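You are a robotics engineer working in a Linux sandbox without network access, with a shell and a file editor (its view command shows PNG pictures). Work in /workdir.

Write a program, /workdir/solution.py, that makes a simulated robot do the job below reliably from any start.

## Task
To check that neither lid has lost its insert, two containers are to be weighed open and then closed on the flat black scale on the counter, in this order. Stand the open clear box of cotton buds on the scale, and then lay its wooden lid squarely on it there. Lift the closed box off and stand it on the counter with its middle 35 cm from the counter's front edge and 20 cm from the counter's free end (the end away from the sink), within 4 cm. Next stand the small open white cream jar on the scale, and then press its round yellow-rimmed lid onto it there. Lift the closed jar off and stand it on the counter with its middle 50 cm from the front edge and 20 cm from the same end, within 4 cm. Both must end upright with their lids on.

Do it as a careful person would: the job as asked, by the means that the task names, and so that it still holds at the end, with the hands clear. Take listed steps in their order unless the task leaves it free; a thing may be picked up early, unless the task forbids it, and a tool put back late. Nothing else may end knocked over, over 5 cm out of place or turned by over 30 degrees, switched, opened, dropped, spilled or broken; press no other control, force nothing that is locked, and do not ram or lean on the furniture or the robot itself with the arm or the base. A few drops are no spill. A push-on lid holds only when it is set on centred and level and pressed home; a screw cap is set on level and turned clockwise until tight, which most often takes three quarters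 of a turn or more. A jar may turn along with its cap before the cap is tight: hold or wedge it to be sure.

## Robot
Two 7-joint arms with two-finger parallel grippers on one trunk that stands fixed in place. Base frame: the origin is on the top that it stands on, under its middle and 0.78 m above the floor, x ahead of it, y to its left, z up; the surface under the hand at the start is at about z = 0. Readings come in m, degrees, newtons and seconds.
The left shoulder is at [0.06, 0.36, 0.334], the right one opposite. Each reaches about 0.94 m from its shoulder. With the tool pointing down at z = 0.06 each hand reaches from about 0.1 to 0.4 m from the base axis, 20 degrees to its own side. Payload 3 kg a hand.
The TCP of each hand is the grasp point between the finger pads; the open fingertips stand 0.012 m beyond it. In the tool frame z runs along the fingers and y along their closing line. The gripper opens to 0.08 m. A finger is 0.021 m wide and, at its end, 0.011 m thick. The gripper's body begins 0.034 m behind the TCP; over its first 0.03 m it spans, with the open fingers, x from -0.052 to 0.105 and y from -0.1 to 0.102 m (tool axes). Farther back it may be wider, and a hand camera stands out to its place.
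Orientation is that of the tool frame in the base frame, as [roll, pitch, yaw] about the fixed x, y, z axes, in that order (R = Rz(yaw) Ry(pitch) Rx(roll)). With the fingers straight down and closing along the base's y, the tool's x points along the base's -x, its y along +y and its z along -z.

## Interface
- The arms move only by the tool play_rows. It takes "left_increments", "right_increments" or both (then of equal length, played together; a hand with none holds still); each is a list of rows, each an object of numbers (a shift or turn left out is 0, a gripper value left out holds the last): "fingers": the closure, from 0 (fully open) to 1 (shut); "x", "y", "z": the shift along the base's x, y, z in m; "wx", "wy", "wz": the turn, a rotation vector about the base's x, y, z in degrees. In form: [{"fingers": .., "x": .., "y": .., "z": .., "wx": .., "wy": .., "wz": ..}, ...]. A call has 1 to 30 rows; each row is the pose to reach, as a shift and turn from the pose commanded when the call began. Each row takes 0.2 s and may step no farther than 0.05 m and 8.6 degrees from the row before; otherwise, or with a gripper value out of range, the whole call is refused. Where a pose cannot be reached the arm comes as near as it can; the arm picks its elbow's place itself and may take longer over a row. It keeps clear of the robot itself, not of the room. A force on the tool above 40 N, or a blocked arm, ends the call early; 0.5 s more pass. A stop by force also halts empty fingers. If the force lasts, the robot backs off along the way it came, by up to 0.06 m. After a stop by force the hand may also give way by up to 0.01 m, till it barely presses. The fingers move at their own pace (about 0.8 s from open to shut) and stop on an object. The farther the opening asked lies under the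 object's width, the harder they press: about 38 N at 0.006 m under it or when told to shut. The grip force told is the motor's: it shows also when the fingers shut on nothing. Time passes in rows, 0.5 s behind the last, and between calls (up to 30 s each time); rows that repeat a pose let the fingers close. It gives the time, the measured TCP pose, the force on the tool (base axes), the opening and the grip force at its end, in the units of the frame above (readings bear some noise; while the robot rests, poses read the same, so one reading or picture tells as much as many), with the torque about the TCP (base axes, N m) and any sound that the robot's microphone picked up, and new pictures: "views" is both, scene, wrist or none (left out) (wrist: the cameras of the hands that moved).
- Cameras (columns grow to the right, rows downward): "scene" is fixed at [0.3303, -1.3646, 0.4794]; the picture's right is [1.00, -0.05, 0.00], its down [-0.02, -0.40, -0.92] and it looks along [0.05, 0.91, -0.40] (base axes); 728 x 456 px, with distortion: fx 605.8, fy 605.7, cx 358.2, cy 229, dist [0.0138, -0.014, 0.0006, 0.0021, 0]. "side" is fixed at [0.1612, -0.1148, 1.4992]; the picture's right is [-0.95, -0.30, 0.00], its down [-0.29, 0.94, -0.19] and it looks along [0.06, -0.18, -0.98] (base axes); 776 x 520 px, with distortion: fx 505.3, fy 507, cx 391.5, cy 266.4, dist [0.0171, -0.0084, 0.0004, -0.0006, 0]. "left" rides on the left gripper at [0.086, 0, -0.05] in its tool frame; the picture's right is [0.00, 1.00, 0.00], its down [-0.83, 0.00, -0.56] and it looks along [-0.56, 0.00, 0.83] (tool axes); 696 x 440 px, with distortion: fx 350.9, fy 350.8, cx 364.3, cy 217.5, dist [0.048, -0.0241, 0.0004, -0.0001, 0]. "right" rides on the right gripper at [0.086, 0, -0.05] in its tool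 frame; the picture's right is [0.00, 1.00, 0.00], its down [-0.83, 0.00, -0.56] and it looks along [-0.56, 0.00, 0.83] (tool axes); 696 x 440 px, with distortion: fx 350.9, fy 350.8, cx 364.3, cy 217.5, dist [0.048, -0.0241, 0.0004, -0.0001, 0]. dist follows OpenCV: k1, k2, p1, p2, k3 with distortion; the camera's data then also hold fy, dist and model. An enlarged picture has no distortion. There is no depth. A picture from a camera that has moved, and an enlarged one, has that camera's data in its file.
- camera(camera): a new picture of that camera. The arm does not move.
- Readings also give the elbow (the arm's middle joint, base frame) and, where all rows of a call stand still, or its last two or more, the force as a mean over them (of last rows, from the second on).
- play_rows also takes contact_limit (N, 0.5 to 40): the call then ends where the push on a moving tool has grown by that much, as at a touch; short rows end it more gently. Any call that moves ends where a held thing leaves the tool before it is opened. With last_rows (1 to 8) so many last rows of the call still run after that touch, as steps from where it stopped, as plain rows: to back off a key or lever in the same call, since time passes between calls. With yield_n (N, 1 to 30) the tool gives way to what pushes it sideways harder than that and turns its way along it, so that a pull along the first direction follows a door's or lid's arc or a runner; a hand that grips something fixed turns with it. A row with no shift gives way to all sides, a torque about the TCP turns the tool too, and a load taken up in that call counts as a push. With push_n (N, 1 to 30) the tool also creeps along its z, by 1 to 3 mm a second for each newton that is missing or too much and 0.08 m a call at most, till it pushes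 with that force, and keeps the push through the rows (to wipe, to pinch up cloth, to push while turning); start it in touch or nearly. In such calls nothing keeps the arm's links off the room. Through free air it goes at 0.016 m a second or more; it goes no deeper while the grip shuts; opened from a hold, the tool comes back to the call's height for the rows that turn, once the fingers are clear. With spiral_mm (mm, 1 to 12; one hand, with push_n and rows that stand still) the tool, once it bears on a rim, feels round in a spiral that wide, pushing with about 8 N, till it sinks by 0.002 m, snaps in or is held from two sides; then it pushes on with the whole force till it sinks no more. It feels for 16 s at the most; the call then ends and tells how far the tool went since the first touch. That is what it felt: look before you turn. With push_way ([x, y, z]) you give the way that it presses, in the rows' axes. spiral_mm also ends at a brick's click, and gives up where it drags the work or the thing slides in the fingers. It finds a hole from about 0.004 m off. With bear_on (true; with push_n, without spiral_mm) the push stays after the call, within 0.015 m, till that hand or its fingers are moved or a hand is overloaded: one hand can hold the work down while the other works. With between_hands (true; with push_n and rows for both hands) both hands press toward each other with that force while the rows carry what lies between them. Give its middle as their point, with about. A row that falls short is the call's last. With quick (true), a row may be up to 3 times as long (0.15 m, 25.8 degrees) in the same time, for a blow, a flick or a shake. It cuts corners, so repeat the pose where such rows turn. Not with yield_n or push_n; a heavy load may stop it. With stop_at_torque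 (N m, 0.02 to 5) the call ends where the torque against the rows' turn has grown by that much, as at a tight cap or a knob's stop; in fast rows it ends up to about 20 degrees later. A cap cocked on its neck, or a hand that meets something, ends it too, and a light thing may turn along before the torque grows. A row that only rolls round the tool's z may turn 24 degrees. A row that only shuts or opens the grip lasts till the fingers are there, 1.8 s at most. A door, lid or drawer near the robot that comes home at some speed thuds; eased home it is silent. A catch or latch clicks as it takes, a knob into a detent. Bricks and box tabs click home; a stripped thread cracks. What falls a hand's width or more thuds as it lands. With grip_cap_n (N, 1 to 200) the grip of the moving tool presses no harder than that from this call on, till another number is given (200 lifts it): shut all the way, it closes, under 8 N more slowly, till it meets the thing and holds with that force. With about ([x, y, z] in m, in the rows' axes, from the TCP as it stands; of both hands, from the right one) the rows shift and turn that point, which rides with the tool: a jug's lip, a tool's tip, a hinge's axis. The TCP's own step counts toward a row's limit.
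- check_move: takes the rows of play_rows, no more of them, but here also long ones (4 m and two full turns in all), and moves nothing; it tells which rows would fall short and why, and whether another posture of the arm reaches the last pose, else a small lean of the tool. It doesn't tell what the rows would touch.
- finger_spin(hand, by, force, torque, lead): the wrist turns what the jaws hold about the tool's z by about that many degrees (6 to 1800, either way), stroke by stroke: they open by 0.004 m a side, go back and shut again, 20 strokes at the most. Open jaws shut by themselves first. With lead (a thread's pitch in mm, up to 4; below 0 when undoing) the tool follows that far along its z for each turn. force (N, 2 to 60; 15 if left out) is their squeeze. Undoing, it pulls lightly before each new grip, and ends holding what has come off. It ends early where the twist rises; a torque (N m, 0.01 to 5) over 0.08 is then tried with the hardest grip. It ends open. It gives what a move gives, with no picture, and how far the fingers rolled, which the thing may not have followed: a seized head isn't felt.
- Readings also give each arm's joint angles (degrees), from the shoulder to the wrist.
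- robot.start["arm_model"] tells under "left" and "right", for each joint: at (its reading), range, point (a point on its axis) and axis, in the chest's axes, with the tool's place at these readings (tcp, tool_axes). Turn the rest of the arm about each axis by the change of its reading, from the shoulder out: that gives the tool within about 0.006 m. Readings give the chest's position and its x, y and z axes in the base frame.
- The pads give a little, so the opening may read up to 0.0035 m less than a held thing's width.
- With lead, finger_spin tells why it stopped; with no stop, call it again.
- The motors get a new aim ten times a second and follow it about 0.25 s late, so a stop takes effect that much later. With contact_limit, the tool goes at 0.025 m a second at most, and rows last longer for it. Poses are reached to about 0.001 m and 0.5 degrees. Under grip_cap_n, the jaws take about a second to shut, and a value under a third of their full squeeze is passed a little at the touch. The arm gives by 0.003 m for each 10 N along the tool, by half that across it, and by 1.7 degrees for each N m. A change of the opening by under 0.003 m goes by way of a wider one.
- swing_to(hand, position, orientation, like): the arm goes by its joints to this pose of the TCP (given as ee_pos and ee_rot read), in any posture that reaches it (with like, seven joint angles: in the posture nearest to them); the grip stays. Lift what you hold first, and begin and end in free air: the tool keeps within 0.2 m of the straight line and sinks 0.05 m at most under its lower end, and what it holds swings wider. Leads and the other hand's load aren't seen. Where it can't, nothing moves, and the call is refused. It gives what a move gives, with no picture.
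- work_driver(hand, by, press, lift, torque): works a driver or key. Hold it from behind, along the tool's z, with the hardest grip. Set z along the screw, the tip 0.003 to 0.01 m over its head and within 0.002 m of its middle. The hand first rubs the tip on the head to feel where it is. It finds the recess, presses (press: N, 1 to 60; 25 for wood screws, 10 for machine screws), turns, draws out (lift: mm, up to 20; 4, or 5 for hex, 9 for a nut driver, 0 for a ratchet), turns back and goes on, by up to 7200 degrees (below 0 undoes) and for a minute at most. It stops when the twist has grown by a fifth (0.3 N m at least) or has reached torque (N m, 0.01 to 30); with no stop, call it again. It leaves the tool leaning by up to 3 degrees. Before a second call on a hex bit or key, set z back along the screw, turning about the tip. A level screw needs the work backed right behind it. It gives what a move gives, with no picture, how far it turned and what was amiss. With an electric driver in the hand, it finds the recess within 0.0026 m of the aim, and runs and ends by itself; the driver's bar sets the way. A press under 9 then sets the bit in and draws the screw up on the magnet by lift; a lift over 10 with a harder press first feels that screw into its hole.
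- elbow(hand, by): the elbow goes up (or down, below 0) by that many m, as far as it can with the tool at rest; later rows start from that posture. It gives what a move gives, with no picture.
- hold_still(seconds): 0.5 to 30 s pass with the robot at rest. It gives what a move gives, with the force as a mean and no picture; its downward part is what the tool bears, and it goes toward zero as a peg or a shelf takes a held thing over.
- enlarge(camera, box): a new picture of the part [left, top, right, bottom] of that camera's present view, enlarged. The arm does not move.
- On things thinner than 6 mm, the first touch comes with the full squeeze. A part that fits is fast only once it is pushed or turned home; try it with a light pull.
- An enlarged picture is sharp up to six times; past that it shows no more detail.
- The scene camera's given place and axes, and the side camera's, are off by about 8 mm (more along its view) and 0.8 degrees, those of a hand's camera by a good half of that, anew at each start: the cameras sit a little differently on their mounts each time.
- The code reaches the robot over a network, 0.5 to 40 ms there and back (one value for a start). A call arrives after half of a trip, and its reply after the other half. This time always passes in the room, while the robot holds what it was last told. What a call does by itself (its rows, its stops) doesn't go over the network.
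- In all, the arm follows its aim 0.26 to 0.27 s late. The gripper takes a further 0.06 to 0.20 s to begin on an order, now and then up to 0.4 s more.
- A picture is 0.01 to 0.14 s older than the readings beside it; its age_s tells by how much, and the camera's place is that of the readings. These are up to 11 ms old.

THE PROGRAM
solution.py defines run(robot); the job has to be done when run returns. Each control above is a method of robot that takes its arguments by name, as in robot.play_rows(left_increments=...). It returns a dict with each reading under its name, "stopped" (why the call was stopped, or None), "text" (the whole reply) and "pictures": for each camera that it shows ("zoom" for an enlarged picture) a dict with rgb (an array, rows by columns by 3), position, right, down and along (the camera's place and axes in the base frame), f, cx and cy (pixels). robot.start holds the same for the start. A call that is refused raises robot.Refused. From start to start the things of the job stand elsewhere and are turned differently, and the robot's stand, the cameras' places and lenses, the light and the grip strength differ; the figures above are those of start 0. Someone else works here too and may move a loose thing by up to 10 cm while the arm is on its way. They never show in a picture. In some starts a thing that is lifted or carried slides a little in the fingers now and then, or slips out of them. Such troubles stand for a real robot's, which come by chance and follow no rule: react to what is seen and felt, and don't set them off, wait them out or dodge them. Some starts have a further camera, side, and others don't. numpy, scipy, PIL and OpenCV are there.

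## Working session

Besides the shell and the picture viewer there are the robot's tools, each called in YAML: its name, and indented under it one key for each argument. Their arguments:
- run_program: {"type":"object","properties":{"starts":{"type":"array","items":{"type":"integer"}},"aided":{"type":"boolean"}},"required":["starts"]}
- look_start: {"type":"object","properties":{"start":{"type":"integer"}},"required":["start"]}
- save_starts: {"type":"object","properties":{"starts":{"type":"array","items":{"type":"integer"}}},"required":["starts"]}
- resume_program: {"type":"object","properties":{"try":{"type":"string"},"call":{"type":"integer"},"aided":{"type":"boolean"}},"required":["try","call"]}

Start 0 reads:
t: 0.0
left_ee_pos: [0.4786, -0.0798, 0.2684]
left_ee_rot: [-180.0, 0.0, -180.0]
left_contact_force: [0.8, 0.0, -0.5]
left_ft_torque: [0.01, 0.01, 0.01]
left_finger_gap: 0.0801
left_finger_force: 0.1
left_joint angles: [44.0, 13.7, 2.6, 110.3, -0.7, 56.0, 46.9]
left_elbow: [0.1687, 0.2512, 0.624]
right_ee_pos: [0.3507, -0.5197, 0.2856]
right_ee_rot: [-180.0, 0.0, -180.0]
right_contact_force: [0.8, 0.0, -0.4]
right_ft_torque: [0.02, 0.0, 0.0]
right_finger_gap: 0.0799
right_finger_force: 0.1
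right_joint angles: [-32.6, -36.6, 3.9, 160.2, 2.8, 56.4, -31.0]
right_elbow: [-0.0424, -0.2893, 0.6373]
chest position: [0.0, -0.0002, 0.3339]
chest axes: [[1.0, 0.0, 0.0], [0.0, 1.0, 0.0], [0.0, 0.0, 1.0]]
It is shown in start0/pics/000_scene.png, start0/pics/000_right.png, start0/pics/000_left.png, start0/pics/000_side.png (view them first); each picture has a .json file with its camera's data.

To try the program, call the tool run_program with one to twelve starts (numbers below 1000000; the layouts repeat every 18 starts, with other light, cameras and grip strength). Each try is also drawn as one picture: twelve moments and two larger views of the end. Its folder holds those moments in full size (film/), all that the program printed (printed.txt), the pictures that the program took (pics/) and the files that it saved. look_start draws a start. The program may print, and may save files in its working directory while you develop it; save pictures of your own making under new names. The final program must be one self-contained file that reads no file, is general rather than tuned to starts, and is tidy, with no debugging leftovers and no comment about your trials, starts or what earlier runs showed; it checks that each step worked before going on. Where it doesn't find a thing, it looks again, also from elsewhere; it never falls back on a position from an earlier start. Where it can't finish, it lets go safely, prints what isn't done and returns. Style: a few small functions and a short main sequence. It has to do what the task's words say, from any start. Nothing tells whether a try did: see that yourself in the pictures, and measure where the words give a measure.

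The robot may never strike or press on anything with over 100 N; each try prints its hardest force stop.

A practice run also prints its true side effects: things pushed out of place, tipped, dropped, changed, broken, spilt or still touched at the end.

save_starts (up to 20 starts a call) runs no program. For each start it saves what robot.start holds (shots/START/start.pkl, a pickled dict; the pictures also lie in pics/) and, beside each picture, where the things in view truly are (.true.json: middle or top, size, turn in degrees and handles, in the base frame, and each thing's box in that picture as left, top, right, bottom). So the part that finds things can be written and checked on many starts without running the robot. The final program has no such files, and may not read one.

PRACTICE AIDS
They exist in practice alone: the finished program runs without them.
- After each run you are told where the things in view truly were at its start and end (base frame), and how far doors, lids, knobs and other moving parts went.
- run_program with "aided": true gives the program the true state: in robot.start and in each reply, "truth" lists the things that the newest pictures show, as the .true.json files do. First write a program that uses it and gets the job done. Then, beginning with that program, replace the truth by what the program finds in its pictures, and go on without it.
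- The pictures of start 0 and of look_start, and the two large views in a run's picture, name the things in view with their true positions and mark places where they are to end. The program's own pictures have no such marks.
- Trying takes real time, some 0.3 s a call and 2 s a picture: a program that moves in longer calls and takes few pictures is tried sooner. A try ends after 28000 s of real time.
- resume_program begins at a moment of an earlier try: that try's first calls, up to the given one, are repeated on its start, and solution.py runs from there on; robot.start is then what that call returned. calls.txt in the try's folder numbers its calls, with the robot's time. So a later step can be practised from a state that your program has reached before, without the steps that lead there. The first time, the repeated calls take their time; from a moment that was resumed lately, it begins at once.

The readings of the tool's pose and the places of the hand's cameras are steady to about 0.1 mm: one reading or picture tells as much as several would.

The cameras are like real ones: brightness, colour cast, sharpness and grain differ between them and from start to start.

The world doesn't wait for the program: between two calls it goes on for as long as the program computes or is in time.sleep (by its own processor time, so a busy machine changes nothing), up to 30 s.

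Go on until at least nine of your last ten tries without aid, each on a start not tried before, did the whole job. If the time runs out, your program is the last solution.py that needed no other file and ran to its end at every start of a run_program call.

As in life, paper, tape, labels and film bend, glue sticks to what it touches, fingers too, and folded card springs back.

```bash
cd /workdir; ls -laR . | head -50; cat start0/pics/*.json; nproc; free -g; python3 -V
```

```text
.:
total 16
drwxr-xr-x  4 agent agent 4096 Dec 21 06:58 .
drwxr-xr-x 22 root  root  4096 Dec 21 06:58 ..
drwxr-xr-x  2 agent agent 4096 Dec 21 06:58 pics
drwxr-xr-x  3 agent agent 4096 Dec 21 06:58 start0

./pics:
total 8
drwxr-xr-x 2 agent agent 4096 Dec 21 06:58 .
drwxr-xr-x 4 agent agent 4096 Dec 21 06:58 ..

./start0:
total 12
drwxr-xr-x 3 agent agent 4096 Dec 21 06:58 .
drwxr-xr-x 4 agent agent 4096 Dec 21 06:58 ..
drwxr-xr-x 2 agent agent 4096 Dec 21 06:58 pics

./start0/pics:
total 1832
drwxr-xr-x 2 agent agent   4096 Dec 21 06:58 .
drwxr-xr-x 3 agent agent   4096 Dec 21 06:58 ..
-rw-r--r-- 1 agent agent    274 Jan  1  1970 000_left.json
-rw-r--r-- 1 agent agent 395427 Jan  1  1970 000_left.png
-rw-r--r-- 1 agent agent    271 Jan  1  1970 000_right.json
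-rw-r--r-- 1 agent agent 384256 Jan  1  1970 000_right.png
-rw-r--r-- 1 agent agent    275 Jan  1  1970 000_scene.json
-rw-r--r-- 1 agent agent 514279 Jan  1  1970 000_scene.png
-rw-r--r-- 1 agent agent    278 Jan  1  1970 000_side.json
-rw-r--r-- 1 agent agent 552682 Jan  1  1970 000_side.png
{"position": [0.3936, -0.0807, 0.3185], "right": [0.0001, 1.0, 0.0005], "down": [0.8266, -0.0004, 0.5627], "along": [0.5627, 0.0004, -0.8266], "f": 350.9, "cx": 364.3, "cy": 217.5, "fy": 350.8, "dist": [0.048, -0.0241, 0.0004, -0.0001, 0], "model": "radial", "age_s": 0.051}{"position": [0.2644, -0.5191, 0.3362], "right": [-0.0, 1.0, 0.0006], "down": [0.8266, -0.0004, 0.5628], "along": [0.5628, 0.0005, -0.8266], "f": 350.9, "cx": 364.3, "cy": 217.5, "fy": 350.8, "dist": [0.048, -0.0241, 0.0004, -0.0001, 0], "model": "radial", "age_s": 0.05}{"position": [0.3303, -1.3646, 0.4794], "right": [0.9986, -0.0529, 0.0], "down": [-0.0212, -0.4007, -0.916], "along": [0.0484, 0.9147, -0.4013], "f": 605.8, "cx": 358.2, "cy": 229.0, "fy": 605.7, "dist": [0.0138, -0.014, 0.0006, 0.0021, 0], "model": "radial", "age_s": 0.032}{"position": [0.1612, -0.1148, 1.4992], "right": [-0.9543, -0.2989, 0.0], "down": [-0.2934, 0.9367, -0.191], "along": [0.0571, -0.1823, -0.9816], "f": 505.3, "cx": 391.5, "cy": 266.4, "fy": 507.0, "dist": [0.0171, -0.0084, 0.0004, -0.0006, 0], "model": "radial", "age_s": 0.048}2
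               total        used        free      shared  buff/cache   available
Mem:               3           0           3           0           0           3
Swap:              0           0           0
Python 3.13.15
```

View /workdir/start0/pics/000_scene.png

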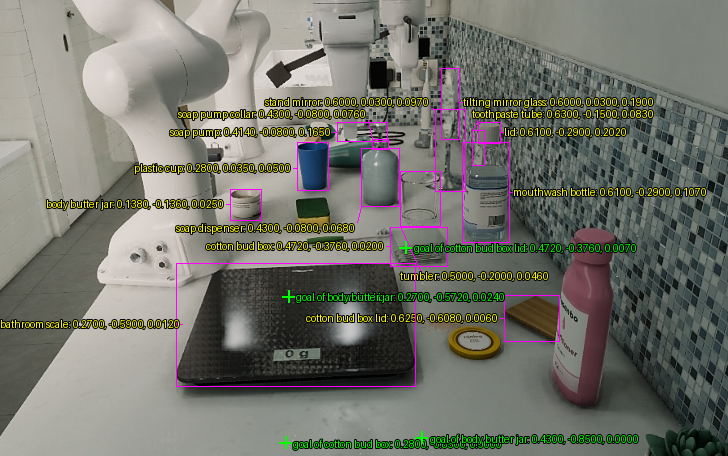

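View /workdir/start0/pics/000_side.png

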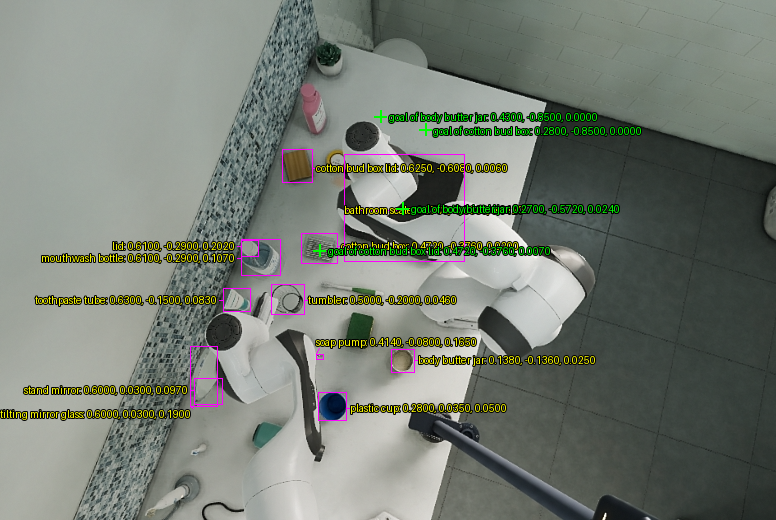

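View /workdir/start0/pics/000_left.png

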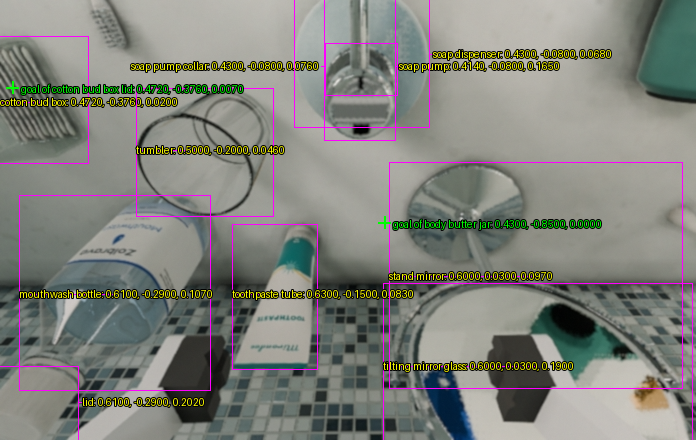

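View /workdir/start0/pics/000_right.png

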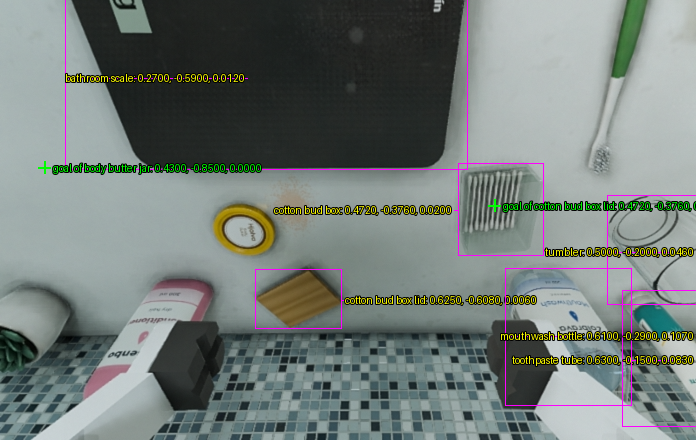

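save_starts:
  starts: [0,1,2,3,4,5,6,7,8,9,10,11,12,13,14,15,16,17]

```text
shots/0: start.pkl, pics/000_scene.true.json, pics/000_right.true.json, pics/000_left.true.json, pics/000_side.true.json
shots/1: start.pkl, pics/000_scene.true.json, pics/000_right.true.json, pics/000_left.true.json, pics/000_side.true.json
shots/2: start.pkl, pics/000_scene.true.json, pics/000_right.true.json, pics/000_left.true.json, pics/000_side.true.json
shots/3: start.pkl, pics/000_scene.true.json, pics/000_right.true.json, pics/000_left.true.json, pics/000_side.true.json
shots/4: start.pkl, pics/000_scene.true.json, pics/000_right.true.json, pics/000_left.true.json, pics/000_side.true.json
shots/5: start.pkl, pics/000_scene.true.json, pics/000_right.true.json, pics/000_left.true.json, pics/000_side.true.json
shots/6: start.pkl, pics/000_scene.true.json, pics/000_right.true.json, pics/000_left.true.json, pics/000_side.true.json
shots/7: start.pkl, pics/000_scene.true.json, pics/000_right.true.json, pics/000_left.true.json, pics/000_side.true.json
shots/8: start.pkl, pics/000_scene.true.json, pics/000_right.true.json, pics/000_left.true.json, pics/000_side.true.json
shots/9: start.pkl, pics/000_scene.true.json, pics/000_right.true.json, pics/000_left.true.json, pics/000_side.true.json
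shots/10: start.pkl, pics/000_scene.true.json, pics/000_right.true.json, pics/000_left.true.json, pics/000_side.true.json
shots/11: start.pkl, pics/000_scene.true.json, pics/000_right.true.json, pics/000_left.true.json, pics/000_side.true.json
shots/12: start.pkl, pics/000_scene.true.json, pics/000_right.true.json, pics/000_left.true.json, pics/000_side.true.json
shots/13: start.pkl, pics/000_scene.true.json, pics/000_right.true.json, pics/000_left.true.json, pics/000_side.true.json
shots/14: start.pkl, pics/000_scene.true.json, pics/000_right.true.json, pics/000_left.true.json, pics/000_side.true.json
shots/15: start.pkl, pics/000_scene.true.json, pics/000_right.true.json, pics/000_left.true.json, pics/000_side.true.json
shots/16: start.pkl, pics/000_scene.true.json, pics/000_right.true.json, pics/000_left.true.json, pics/000_side.true.json
shots/17: start.pkl, pics/000_scene.true.json, pics/000_right.true.json, pics/000_left.true.json, pics/000_side.true.json
```

```bash
cd /workdir; ls -la shots/0 shots/0/pics; cat shots/0/pics/000_scene.true.json; echo; cat shots/0/pics/000_right.true.json; python3 -c "
import pickle
s=pickle.load(open('shots/0/start.pkl','rb'))
for k,v in s.items():
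    if k=='pictures':
        for c,p in v.items(): print(c,{a:(b if a!='rgb' else b.shape) for a,b in p.items()})
    else: print(k,':',v)
"; pip list 2>/dev/null
```

```text
shots/0:
total 3968
drwxr-xr-x  3 agent agent    4096 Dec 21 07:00 .
drwxr-xr-x 20 agent agent    4096 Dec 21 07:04 ..
drwxr-xr-x  2 agent agent    4096 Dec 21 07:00 pics
-rw-r--r--  1 agent agent 4049374 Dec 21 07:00 start.pkl

shots/0/pics:
total 1784
drwxr-xr-x 2 agent agent   4096 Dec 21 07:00 .
drwxr-xr-x 3 agent agent   4096 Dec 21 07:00 ..
-rw-r--r-- 1 agent agent    274 Jan  1  1970 000_left.json
-rw-r--r-- 1 agent agent 380028 Jan  1  1970 000_left.png
-rw-r--r-- 1 agent agent   2574 Jan  1  1970 000_left.true.json
-rw-r--r-- 1 agent agent    271 Jan  1  1970 000_right.json
-rw-r--r-- 1 agent agent 379347 Jan  1  1970 000_right.png
-rw-r--r-- 1 agent agent   2466 Jan  1  1970 000_right.true.json
-rw-r--r-- 1 agent agent    275 Jan  1  1970 000_scene.json
-rw-r--r-- 1 agent agent 479518 Jan  1  1970 000_scene.png
-rw-r--r-- 1 agent agent   2698 Jan  1  1970 000_scene.true.json
-rw-r--r-- 1 agent agent    278 Jan  1  1970 000_side.json
-rw-r--r-- 1 agent agent 536668 Jan  1  1970 000_side.png
-rw-r--r-- 1 agent agent   2641 Jan  1  1970 000_side.true.json
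{"time_s": 0.0, "things": [{"name": "cotton bud box", "centre": [0.472, -0.376, 0.02], "size": [0.09, 0.07, 0.04], "yaw": -174.0, "tilt": 0, "foot_top_z": [0.0, 0.04], "box": [390, 227, 447, 266]}, {"name": "bathroom scale pan", "top": [0.27, -0.572, 0.024], "size": [0.276, 0.22], "yaw": 0.0}, {"name": "cotton bud box lid", "centre": [0.625, -0.608, 0.006], "size": [0.092, 0.072, 0.011], "yaw": -57.0, "tilt": 0, "foot_top_z": [0.0, 0.011], "box": [504, 295, 559, 341]}, {"name": "bathroom counter", "top": [0.32, -0.215, 0.0], "size": [0.74, 1.62], "yaw": 0.0}, {"name": "body butter jar", "centre": [0.138, -0.136, 0.025], "size": [0.064, 0.064, 0.049], "yaw": 95.0, "tilt": 0, "foot_top_z": [0.0, 0.049], "box": [230, 189, 261, 220]}, {"name": "soap pump", "centre": [0.414, -0.08, 0.165], "handles": [[0.43, -0.08, 0.175]], "moves": "slides", "axis": [0.0, 0.0, -1.0], "now": -0.0, "shut_open": [0.0, 0.016], "box": [337, 122, 387, 141]}, {"name": "soap pump collar", "centre": [0.43, -0.08, 0.076], "size": [0.037, 0.036, 0.132], "yaw": 0.0, "tilt": 0, "foot_top_z": [0.01, 0.142], "box": [372, 139, 388, 149]}, {"name": "tilting mirror glass", "centre": [0.6, 0.03, 0.19], "handles": [[0.6, 0.03, 0.264]], "moves": "turns", "axis": [0.0, 1.0, 0.0], "pivot": [0.6, 0.03, 0.19], "now": 0.0, "shut_open": [0.0, 40.0], "box": [441, 68, 459, 139]}, {"name": "soap dispenser", "centre": [0.43, -0.08, 0.068], "size": [0.082, 0.082, 0.135], "yaw": 0.0, "tilt": 0, "foot_top_z": [0.0, 0.135], "box": [361, 148, 399, 206]}, {"name": "lid", "centre": [0.61, -0.29, 0.202], "size": [0.038, 0.038, 0.03], "yaw": -90.0, "tilt": 0, "foot_top_z": [0.187, 0.217], "box": [478, 122, 500, 143]}, {"name": "tumbler", "centre": [0.5, -0.2, 0.046], "size": [0.08, 0.078, 0.092], "yaw": -90.0, "tilt": 0, "foot_top_z":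 [0.0, 0.092], "box": [400, 171, 440, 226]}, {"name": "toothpaste tube", "centre": [0.63, -0.15, 0.083], "size": [0.056, 0.036, 0.165], "yaw": -90.0, "tilt": 0, "foot_top_z": [0.0, 0.165], "box": [472, 130, 484, 165]}, {"name": "bathroom scale", "centre": [0.27, -0.59, 0.012], "size": [0.3, 0.3, 0.024], "yaw": 0.0, "tilt": 0, "foot_top_z": [0.0, 0.024], "box": [176, 263, 415, 386]}, {"name": "stand mirror", "centre": [0.6, 0.03, 0.097], "size": [0.124, 0.185, 0.195], "yaw": 0.0, "tilt": 0, "foot_top_z": [0.0, 0.195], "box": [435, 109, 465, 191]}, {"name": "mouthwash bottle", "centre": [0.61, -0.29, 0.107], "size": [0.076, 0.076, 0.213], "yaw": -90.0, "tilt": 0, "foot_top_z": [0.0, 0.213], "box": [462, 142, 509, 242]}, {"name": "plastic cup", "centre": [0.28, 0.035, 0.05], "size": [0.074, 0.072, 0.1], "yaw": -90.0, "tilt": 0, "foot_top_z": [0.0, 0.1], "box": [297, 142, 328, 190]}]}
{"time_s": 0.0, "things": [{"name": "cotton bud box", "centre": [0.472, -0.376, 0.02], "size": [0.09, 0.07, 0.04], "yaw": -174.0, "tilt": 0, "foot_top_z": [0.0, 0.04], "box": [458, 163, 543, 255]}, {"name": "bathroom scale pan", "top": [0.27, -0.572, 0.024], "size": [0.276, 0.22], "yaw": 0.0}, {"name": "cotton bud box lid", "centre": [0.625, -0.608, 0.006], "size": [0.092, 0.072, 0.011], "yaw": -57.0, "tilt": 0, "foot_top_z": [0.0, 0.011], "box": [255, 269, 341, 328]}, {"name": "bathroom counter", "top": [0.32, -0.215, 0.0], "size": [0.74, 1.62], "yaw": 0.0}, {"name": "body butter jar", "centre": [0.138, -0.136, 0.025], "size": [0.064, 0.064, 0.049], "yaw": 95.0, "tilt": 0, "foot_top_z": [0.0, 0.049]}, {"name": "soap pump", "centre": [0.414, -0.08, 0.165], "handles": [[0.43, -0.08, 0.175]], "moves": "slides", "axis": [0.0, 0.0, -1.0], "now": -0.0, "shut_open": [0.0, 0.016]}, {"name": "soap pump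 collar", "centre": [0.43, -0.08, 0.076], "size": [0.037, 0.036, 0.132], "yaw": 0.0, "tilt": 0, "foot_top_z": [0.01, 0.142]}, {"name": "tilting mirror glass", "centre": [0.6, 0.03, 0.19], "handles": [[0.6, 0.03, 0.264]], "moves": "turns", "axis": [0.0, 1.0, 0.0], "pivot": [0.6, 0.03, 0.19], "now": 0.0, "shut_open": [0.0, 40.0]}, {"name": "soap dispenser", "centre": [0.43, -0.08, 0.068], "size": [0.082, 0.082, 0.135], "yaw": 0.0, "tilt": 0, "foot_top_z": [0.0, 0.135]}, {"name": "lid", "centre": [0.61, -0.29, 0.202], "size": [0.038, 0.038, 0.03], "yaw": -90.0, "tilt": 0, "foot_top_z": [0.187, 0.217]}, {"name": "tumbler", "centre": [0.5, -0.2, 0.046], "size": [0.08, 0.078, 0.092], "yaw": -90.0, "tilt": 0, "foot_top_z": [0.0, 0.092], "box": [607, 195, 732, 304]}, {"name": "toothpaste tube", "centre": [0.63, -0.15, 0.083], "size": [0.056, 0.036, 0.165], "yaw": -90.0, "tilt": 0, "foot_top_z": [0.0, 0.165], "box": [622, 290, 732, 426]}, {"name": "bathroom scale", "centre": [0.27, -0.59, 0.012], "size": [0.3, 0.3, 0.024], "yaw": 0.0, "tilt": 0, "foot_top_z": [0.0, 0.024], "box": [65, -15, 467, 169]}, {"name": "stand mirror", "centre": [0.6, 0.03, 0.097], "size": [0.124, 0.185, 0.195], "yaw": 0.0, "tilt": 0, "foot_top_z": [0.0, 0.195]}, {"name": "mouthwash bottle", "centre": [0.61, -0.29, 0.107], "size": [0.076, 0.076, 0.213], "yaw": -90.0, "tilt": 0, "foot_top_z": [0.0, 0.213], "box": [505, 268, 631, 405]}, {"name": "plastic cup", "centre": [0.28, 0.035, 0.05], "size": [0.074, 0.072, 0.1], "yaw": -90.0, "tilt": 0, "foot_top_z": [0.0, 0.1]}]}stopped : None
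text : t: 0.0
left_ee_pos: [0.4786, -0.0798, 0.2684]
left_ee_rot: [-180.0, 0.0, -180.0]
left_contact_force: [0.8, 0.0, -0.5]
left_ft_torque: [0.01, 0.01, 0.01]
left_finger_gap: 0.0801
left_finger_force: 0.1
left_joint angles: [44.0, 13.7, 2.6, 110.3, -0.7, 56.0, 46.9]
left_elbow: [0.1687, 0.2512, 0.624]
right_ee_pos: [0.3507, -0.5197, 0.2856]
right_ee_rot: [-180.0, 0.0, -180.0]
right_contact_force: [0.8, 0.0, -0.4]
right_ft_torque: [0.02, 0.0, 0.0]
right_finger_gap: 0.0799
right_finger_force: 0.1
right_joint angles: [-32.6, -36.6, 3.9, 160.2, 2.8, 56.4, -31.0]
right_elbow: [-0.0424, -0.2893, 0.6373]
chest position: [0.0, -0.0002, 0.3339]
chest axes: [[1.0, 0.0, 0.0], [0.0, 1.0, 0.0], [0.0, 0.0, 1.0]]
t : 0.0
left_ee_pos : [0.4786, -0.0798, 0.2684]
left_ee_rot : [-180.0, 0.0, -180.0]
left_contact_force : [0.8, 0.0, -0.5]
left_ft_torque : [0.01, 0.01, 0.01]
left_finger_gap : 0.0801
left_finger_force : 0.1
left_joint angles : [44.0, 13.7, 2.6, 110.3, -0.7, 56.0, 46.9]
left_elbow : [0.1687, 0.2512, 0.624]
right_ee_pos : [0.3507, -0.5197, 0.2856]
right_ee_rot : [-180.0, 0.0, -180.0]
right_contact_force : [0.8, 0.0, -0.4]
right_ft_torque : [0.02, 0.0, 0.0]
right_finger_gap : 0.0799
right_finger_force : 0.1
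right_joint angles : [-32.6, -36.6, 3.9, 160.2, 2.8, 56.4, -31.0]
right_elbow : [-0.0424, -0.2893, 0.6373]
chest position : [0.0, -0.0002, 0.3339]
chest axes : [[1.0, 0.0, 0.0], [0.0, 1.0, 0.0], [0.0, 0.0, 1.0]]
scene {'position': array([ 0.3303, -1.3646,  0.4794]), 'right': array([ 0.9986, -0.0529,  0.    ]), 'down': array([-0.0212, -0.4007, -0.916 ]), 'along': array([ 0.0484,  0.9147, -0.4013]), 'f': 605.8, 'cx': 358.2, 'cy': 229.0, 'fy': 605.7, 'dist': array([ 0.0138, -0.014 ,  0.0006,  0.0021,  0.    ]), 'model': 'radial', 'age_s': 0.032, 'rgb': (456, 728, 3)}
right {'position': array([ 0.2644, -0.5191,  0.3362]), 'right': array([-0.e+00,  1.e+00,  6.e-04]), 'down': array([ 8.266e-01, -4.000e-04,  5.628e-01]), 'along': array([ 5.628e-01,  5.000e-04, -8.266e-01]), 'f': 350.9, 'cx': 364.3, 'cy': 217.5, 'fy': 350.8, 'dist': array([ 0.048 , -0.0241,  0.0004, -0.0001,  0.    ]), 'model': 'radial', 'age_s': 0.05, 'rgb': (440, 696, 3)}
left {'position': array([ 0.3936, -0.0807,  0.3185]), 'right': array([1.e-04, 1.e+00, 5.e-04]), 'down': array([ 8.266e-01, -4.000e-04,  5.627e-01]), 'along': array([ 5.627e-01,  4.000e-04, -8.266e-01]), 'f': 350.9, 'cx': 364.3, 'cy': 217.5, 'fy': 350.8, 'dist': array([ 0.048 , -0.0241,  0.0004, -0.0001,  0.    ]), 'model': 'radial', 'age_s': 0.051, 'rgb': (440, 696, 3)}
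side {'position': array([ 0.1612, -0.1148,  1.4992]), 'right': array([-0.9543, -0.2989,  0.    ]), 'down': array([-0.2934,  0.9367, -0.191 ]), 'along': array([ 0.0571, -0.1823, -0.9816]), 'f': 505.3, 'cx': 391.5, 'cy': 266.4, 'fy': 507.0, 'dist': array([ 0.0171, -0.0084,  0.0004, -0.0006,  0.    ]), 'model': 'radial', 'age_s': 0.048, 'rgb': (520, 776, 3)}
arm_model : {'left': {'at': [43.99, 13.65, 2.6, 110.35, -0.74, 56.01, 46.93], 'range': [[-164.0, 164.0], [-99.0, 99.0], [-164.0, 164.0], [6.0, 174.0], [-164.0, 164.0], [-33.0, 179.0], [-209.0, 119.0]], 'point': [[0.06, 0.36, 0.0], [0.06, 0.36, 0.0], [0.1137, 0.3082, 0.3071], [0.1687, 0.2499, 0.2876], [0.4184, -0.0156, 0.1414], [0.4184, -0.0156, 0.1414], [0.4786, -0.0799, 0.0344]], 'axis': [[0.0, 0.0, -1.0], [0.6945, 0.7195, 0.0], [-0.1699, 0.1639, -0.9717], [0.7254, 0.6882, -0.0107], [-0.5663, 0.6057, 0.559], [0.7304, 0.683, 0.0], [0.0, 0.0001, 1.0]], 'slides': [False, False, False, False, False, False, False], 'tcp': [0.4786, -0.0799, -0.0656], 'tool_axes': [[-1.0, -0.0001, 0.0], [-0.0001, 1.0, -0.0001], [0.0, -0.0001, -1.0]]}, 'right': {'at': [-32.6, -36.56, 3.9, 160.16, 2.79, 56.37, -31.02], 'range': [[-164.0, 164.0], [-99.0, 99.0], [-164.0, 164.0], [6.0, 174.0], [-164.0, 164.0], [-33.0, 179.0], [-209.0, 119.0]], 'point': [[0.06, -0.36, 0.0], [0.06, -0.36, 0.0], [-0.0986, -0.2586, 0.2539], [-0.0398, -0.2895, 0.3029], [0.2753, -0.4743, 0.1588], [0.2753, -0.4743, 0.1588], [0.3507, -0.5196, 0.0518]], 'axis': [[0.0, 0.0, 1.0], [0.5388, 0.8424, 0.0], [-0.5018, 0.3209, 0.8033], [0.4916, 0.8699, -0.0405], [0.7135, -0.429, -0.554], [0.5153, 0.857, 0.0], [0.0, 0.0001, -1.0]], 'slides': [False, False, False, False, False, False, False], 'tcp': [0.3507, -0.5196, -0.0482], 'tool_axes': [[-1.0, 0.0, 0.0], [0.0, 1.0, 0.0001], [0.0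, 0.0001, -1.0]]}}
```

```bash
cd /workdir; mkdir -p v; cat > mont.py <<'E'
import sys,cv2,numpy as np
def mont(files,out,cols=3,w=660,labels=None):
    ims=[]
    for i,f in enumerate(files):
        im=cv2.imread(f) if isinstance(f,str) else f
        if im is None: im=np.zeros((440,696,3),np.uint8)
        h=int(im.shape[0]*w/im.shape[1]); im=cv2.resize(im,(w,h),interpolation=cv2.INTER_AREA if w<im.shape[1] else cv2.INTER_CUBIC)
        l=labels[i] if labels else (f[-32:] if isinstance(f,str) else str(i))
        cv2.putText(im,l,(4,14),0,0.45,(0,255,255),1)
        ims.append(im)
    H=max(i.shape[0] for i in ims)
    ims=[np.pad(i,((0,H-i.shape[0]),(0,0),(0,0))) for i in ims]
    while len(ims)%cols: ims.append(np.zeros_like(ims[0]))
    cv2.imwrite(out,np.vstack([np.hstack(ims[i:i+cols]) for i in range(0,len(ims),cols)]))
if __name__=='__main__':
    mont(sys.argv[4:],sys.argv[1],int(sys.argv[2]),int(sys.argv[3]))
E
python3 mont.py v/a.png 3 660 shots/{0..8}/pics/000_scene.png;python3 mont.py v/b.png 3 660 shots/{9..17}/pics/000_scene.png
```

```text
(no output)
```

View /workdir/v/a.png

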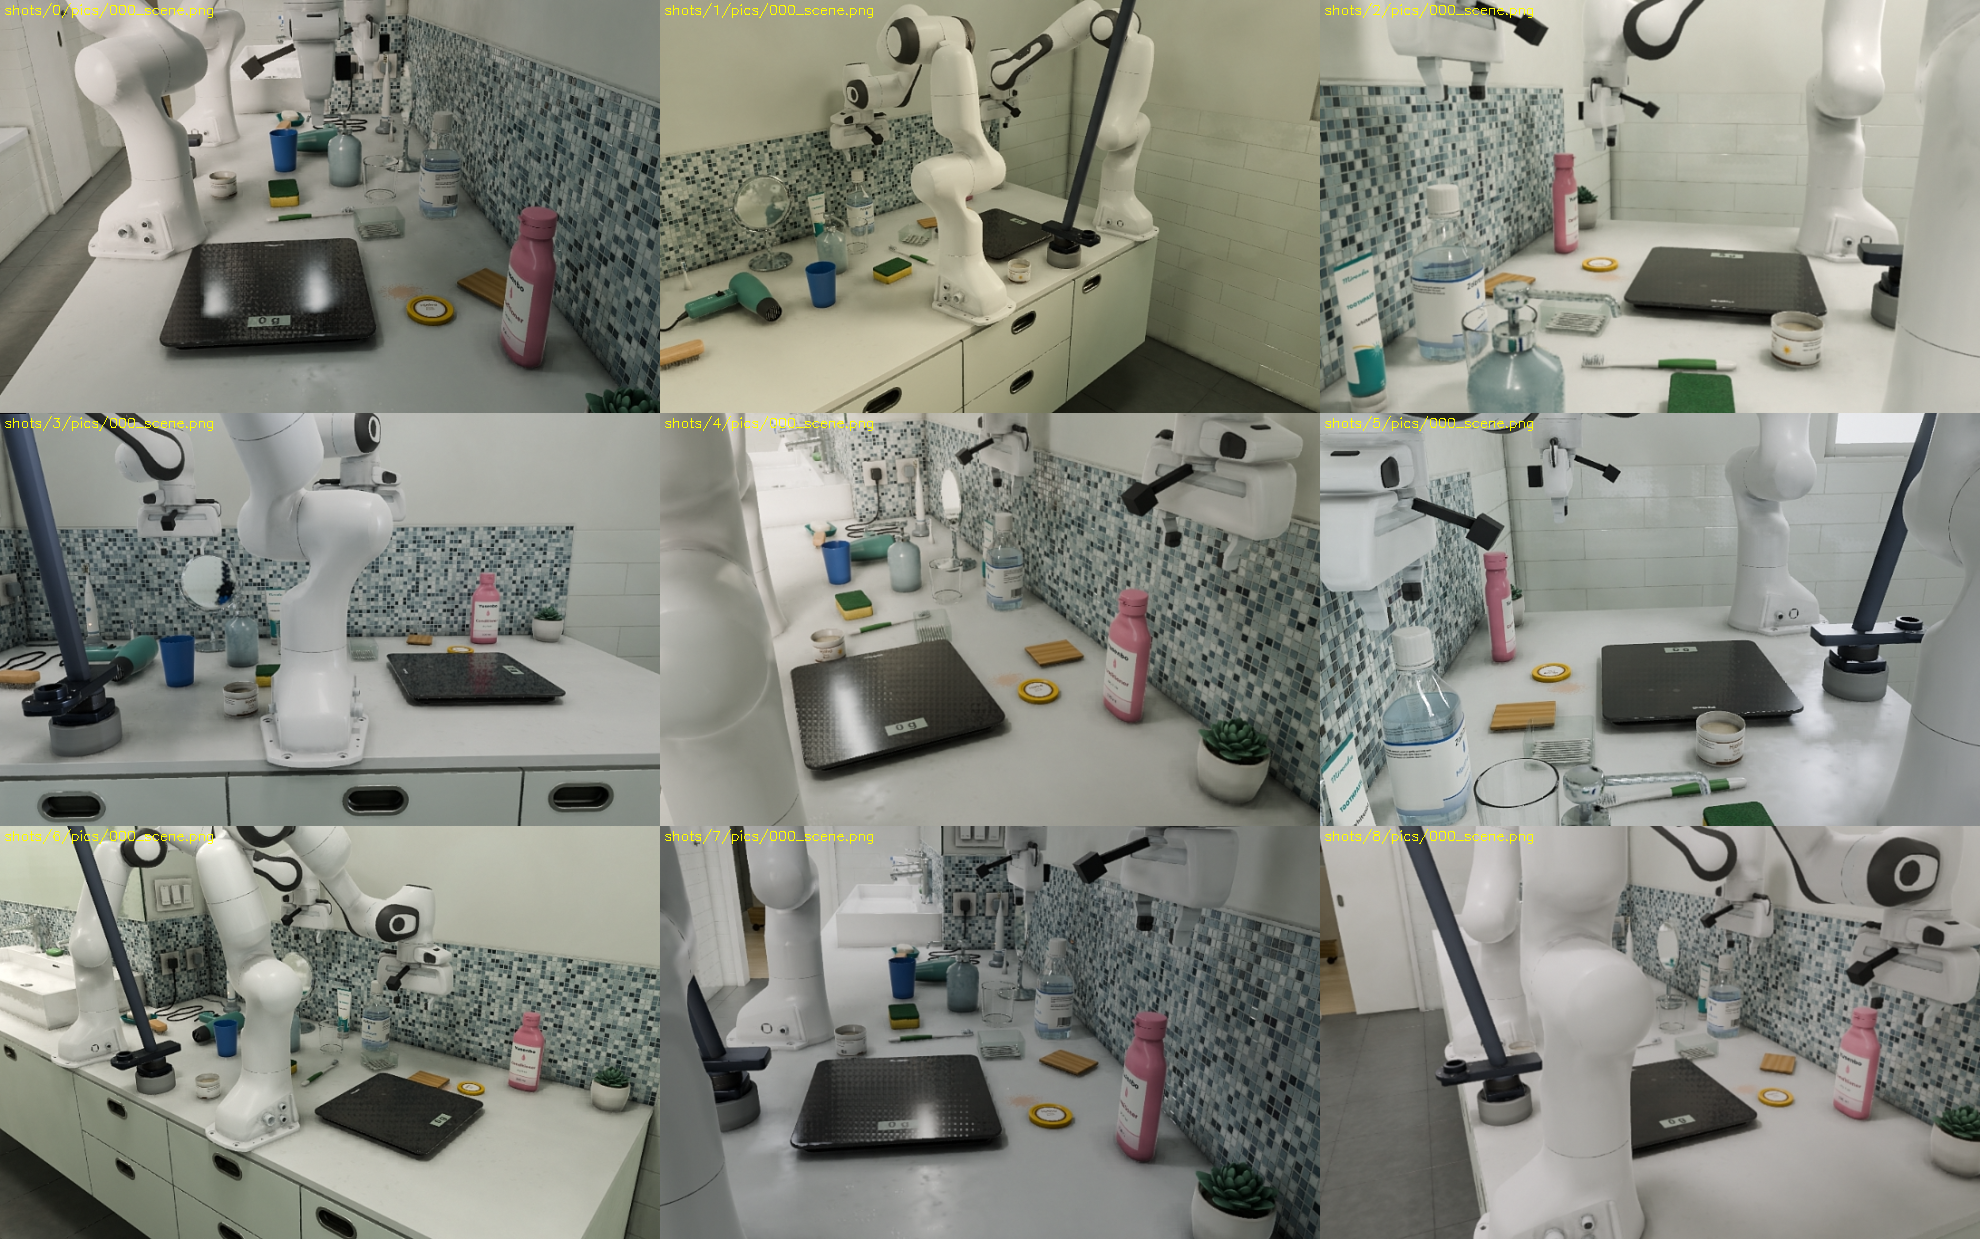

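View /workdir/v/b.png

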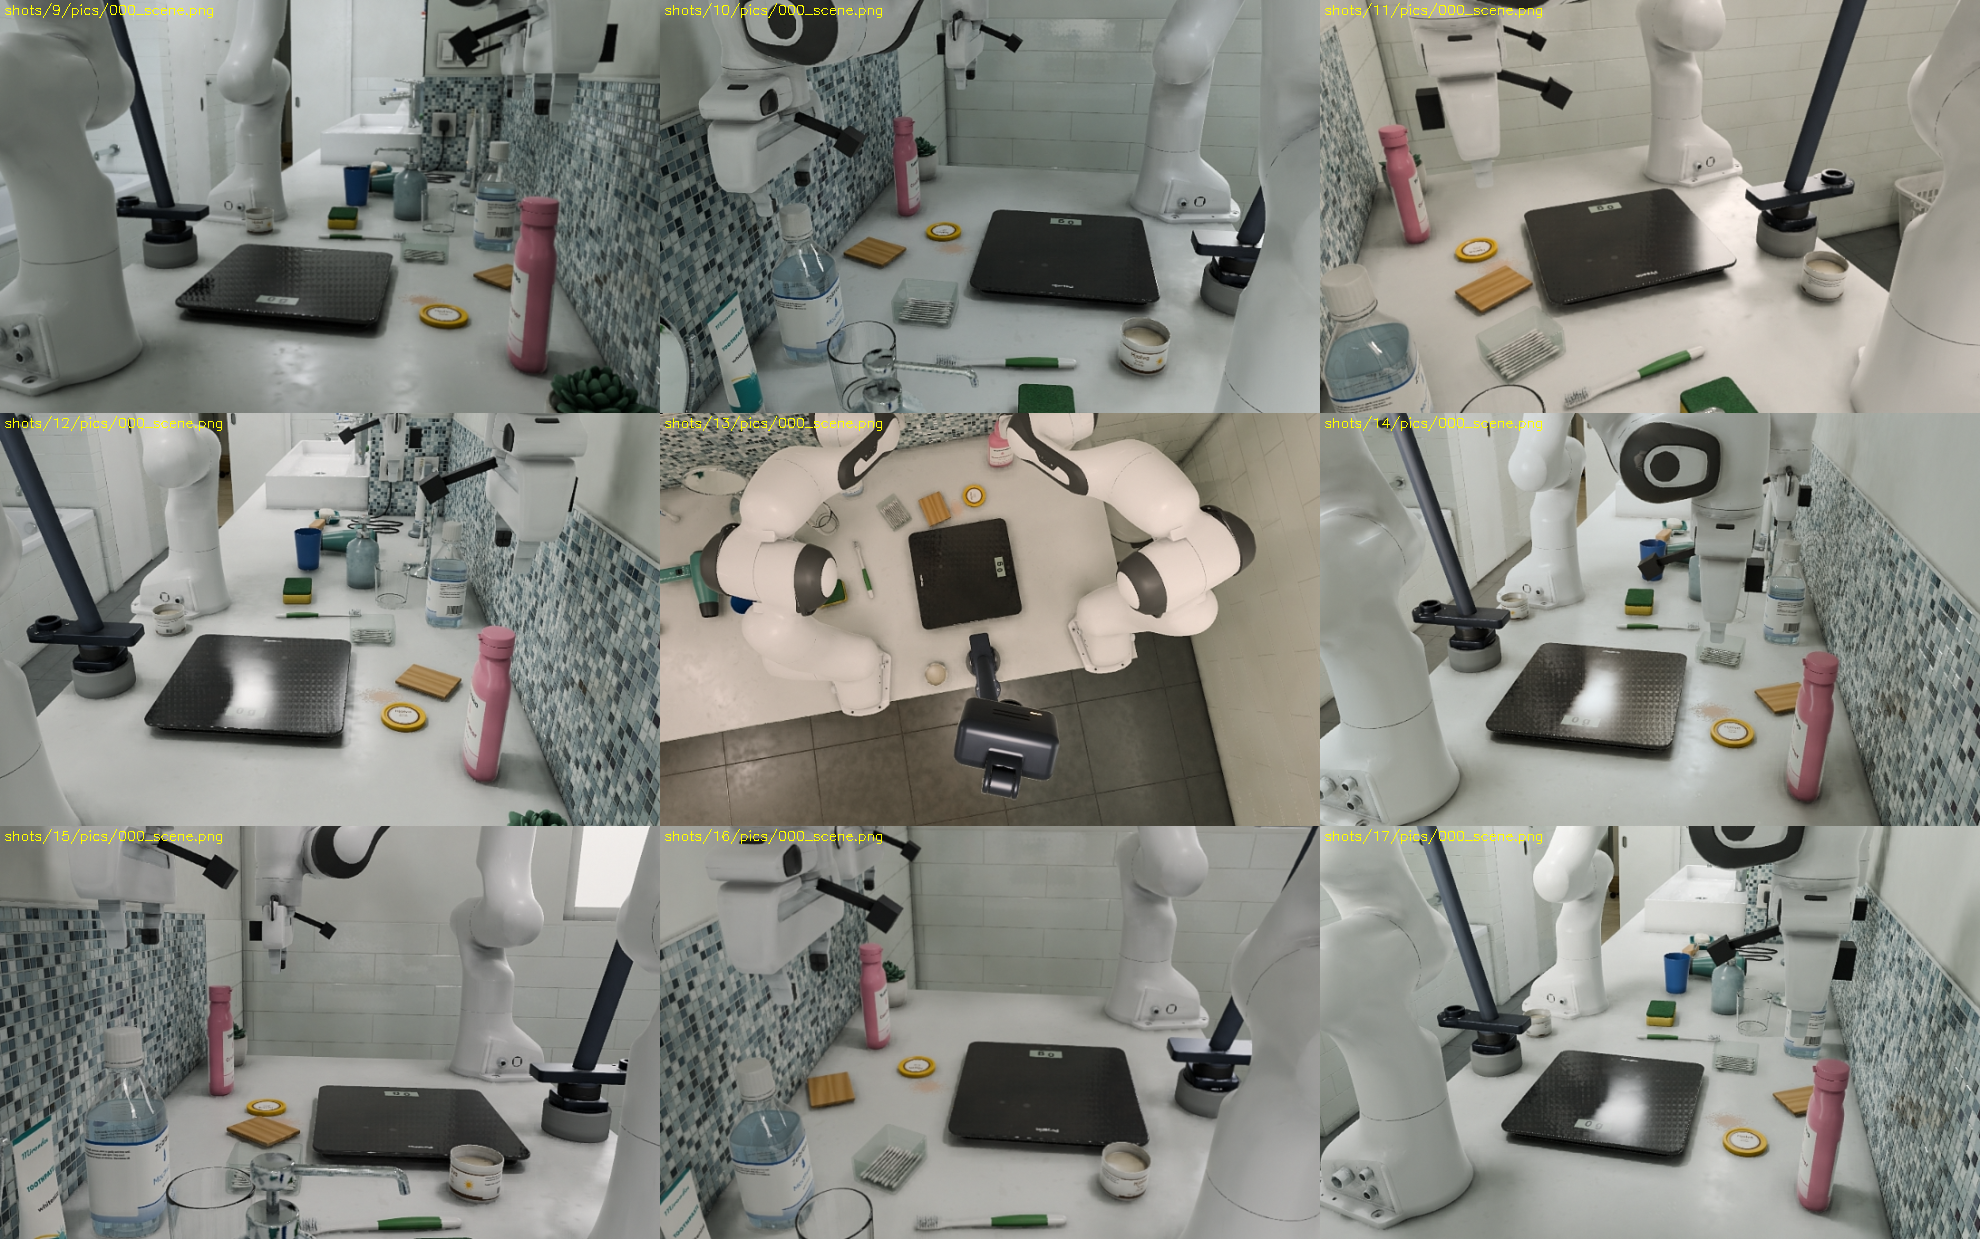

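```bash
cd /workdir; python3 mont.py v/a.png 4 490 shots/{0..11}/pics/000_side.png;python3 mont.py v/b.png 4 490 shots/{1,2,3,4,6,13}/pics/000_{left,right}.png; python3 -c "
import pickle
for s in range(18):
    st=pickle.load(open(f'shots/{s}/start.pkl','rb'))
    print(s,[(c,p['position'].round(2).tolist(),p['f'],p['rgb'].shape[:2]) for c,p in st['pictures'].items() if c in('side',)],[(p['f'],p['cx'],p['cy'],p['rgb'].shape[:2]) for c,p in st['pictures'].items() if c in('left','right')],st['left_joint angles'],st['right_joint angles'])
"
```

```text
0 [('side', [0.16, -0.11, 1.5], 505.3, (520, 776))] [(350.9, 364.3, 217.5, (440, 696)), (350.9, 364.3, 217.5, (440, 696))] [44.0, 13.7, 2.6, 110.3, -0.7, 56.0, 46.9] [-32.6, -36.6, 3.9, 160.2, 2.8, 56.4, -31.0]
1 [('side', [-0.27, 0.14, 1.39], 680.7, (520, 776))] [(350.9, 364.3, 217.5, (440, 696)), (350.9, 364.3, 217.5, (440, 696))] [4.3, 5.0, 3.3, 122.7, -0.4, 52.3, 7.8] [4.2, -5.5, 5.6, 132.5, 0.7, 52.9, 9.3]
2 [('side', [0.18, 0.01, 1.05], 352.9, (520, 776))] [(350.9, 364.3, 217.5, (440, 696)), (350.9, 364.3, 217.5, (440, 696))] [11.3, -1.1, 4.9, 119.8, 0.1, 61.3, 16.1] [7.0, -4.6, 5.4, 140.6, 0.6, 44.1, 11.9]
3 [('side', [0.37, -0.34, 1.19], 565.5, (520, 776))] [(350.9, 364.3, 217.5, (440, 696)), (350.9, 364.3, 217.5, (440, 696))] [37.7, 7.6, 4.9, 116.6, -0.8, 55.8, 43.1] [-24.2, -44.4, 4.1, 160.7, 3.2, 63.6, -22.7]
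4 [('side', [0.1, 0.19, 1.01], 499.2, (520, 776))] [(350.9, 364.3, 217.5, (440, 696)), (350.9, 364.3, 217.5, (440, 696))] [5.5, 6.0, 4.0, 119.4, -0.6, 54.6, 9.8] [4.2, 0.4, -1.0, 121.2, 0.0, 58.4, 3.3]
5 [('side', [0.33, 0.12, 1.03], 543.6, (520, 776))] [(350.9, 364.3, 217.5, (440, 696)), (350.9, 364.3, 217.5, (440, 696))] [4.5, 7.6, 4.8, 121.3, -0.8, 51.1, 9.7] [13.3, -12.5, 7.6, 140.7, 2.1, 51.7, 19.4]
6 [('side', [0.52, -0.57, 1.5], 701.0, (520, 776))] [(350.9, 364.3, 217.5, (440, 696)), (350.9, 364.3, 217.5, (440, 696))] [28.9, 20.8, 5.1, 92.1, -2.0, 67.2, 34.4] [-25.3, -17.2, 1.9, 153.2, 0.8, 44.1, -24.1]
7 [('side', [0.08, 0.06, 1.03], 412.5, (520, 776))] [(350.9, 364.3, 217.5, (440, 696)), (350.9, 364.3, 217.5, (440, 696))] [-1.7, -6.7, -1.7, 134.0, -0.2, 52.7, -3.2] [11.8, -0.2, 4.6, 118.8, 0.0, 61.3, 16.4]
8 [('side', [0.14, 0.01, 1.14], 374.9, (520, 776))] [(350.9, 364.3, 217.5, (440, 696)), (350.9, 364.3, 217.5, (440, 696))] [20.4, 11.1, 2.9, 115.8, -0.7, 53.1, 23.6] [0.8, 0.9, -0.8, 132.0, 0.0, 47.1, 0.0]
9 [('side', [0.12, 0.01, 1.05], 551.0, (520, 776))] [(350.9, 364.3, 217.5, (440, 696)), (350.9, 364.3, 217.5, (440, 696))] [6.3, 7.3, 4.3, 112.4, -0.6, 60.3, 10.9] [4.6, 1.2, 2.4, 119.8, -0.1, 59.0, 7.0]
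10 [('side', [0.03, 0.02, 1.04], 411.1, (520, 776))] [(350.9, 364.3, 217.5, (440, 696)), (350.9, 364.3, 217.5, (440, 696))] [11.4, 11.0, 4.0, 118.5, -1.0, 50.6, 15.9] [-14.1, -19.6, 25.8, 144.2, 10.4, 54.1, 4.2]
11 [('side', [-0.09, -0.12, 0.94], 582.2, (520, 776))] [(350.9, 364.3, 217.5, (440, 696)), (350.9, 364.3, 217.5, (440, 696))] [27.2, -2.0, 6.7, 132.8, 0.3, 49.3, 33.6] [4.6, -21.3, 5.8, 153.2, 2.8, 48.0, 8.1]
12 [('side', [0.1, -0.03, 1.07], 424.1, (520, 776))] [(350.9, 364.3, 217.5, (440, 696)), (350.9, 364.3, 217.5, (440, 696))] [0.5, -19.6, 1.2, 142.8, 0.5, 56.8, 1.4] [14.8, 6.5, 4.7, 112.8, -0.6, 60.7, 19.7]
13 [('side', [-0.06, 0.96, 0.97], 701.0, (520, 776))] [(350.9, 364.3, 217.5, (440, 696)), (350.9, 364.3, 217.5, (440, 696))] [11.7, 8.5, 5.7, 118.2, -1.1, 53.4, 18.0] [9.4, -12.8, 6.3, 135.1, 1.6, 57.7, 14.6]
14 [('side', [0.36, -0.21, 1.48], 622.0, (520, 776))] [(350.9, 364.3, 217.5, (440, 696)), (350.9, 364.3, 217.5, (440, 696))] [8.4, 4.7, 5.0, 126.7, -0.5, 48.7, 13.7] [12.3, -10.7, 5.9, 146.4, 1.6, 44.3, 17.0]
15 [('side', [-0.05, -0.14, 0.98], 582.2, (520, 776))] [(350.9, 364.3, 217.5, (440, 696)), (350.9, 364.3, 217.5, (440, 696))] [5.9, 2.3, 3.8, 118.9, -0.2, 58.8, 9.8] [16.7, -5.4, 4.7, 138.9, 0.6, 46.5, 21.0]
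16 [('side', [0.23, -0.02, 1.04], 429.0, (520, 776))] [(350.9, 364.3, 217.5, (440, 696)), (350.9, 364.3, 217.5, (440, 696))] [5.2, -9.7, 2.5, 131.3, 0.5, 58.3, 7.4] [15.8, 8.1, 5.3, 110.9, -0.9, 61.0, 21.5]
17 [('side', [0.02, -0.07, 1.11], 409.4, (520, 776))] [(350.9, 364.3, 217.5, (440, 696)), (350.9, 364.3, 217.5, (440, 696))] [11.3, 13.7, 3.7, 113.4, -1.1, 52.9, 15.5] [4.6, -4.6, 3.8, 131.3, 0.4, 53.3, 8.2]
```

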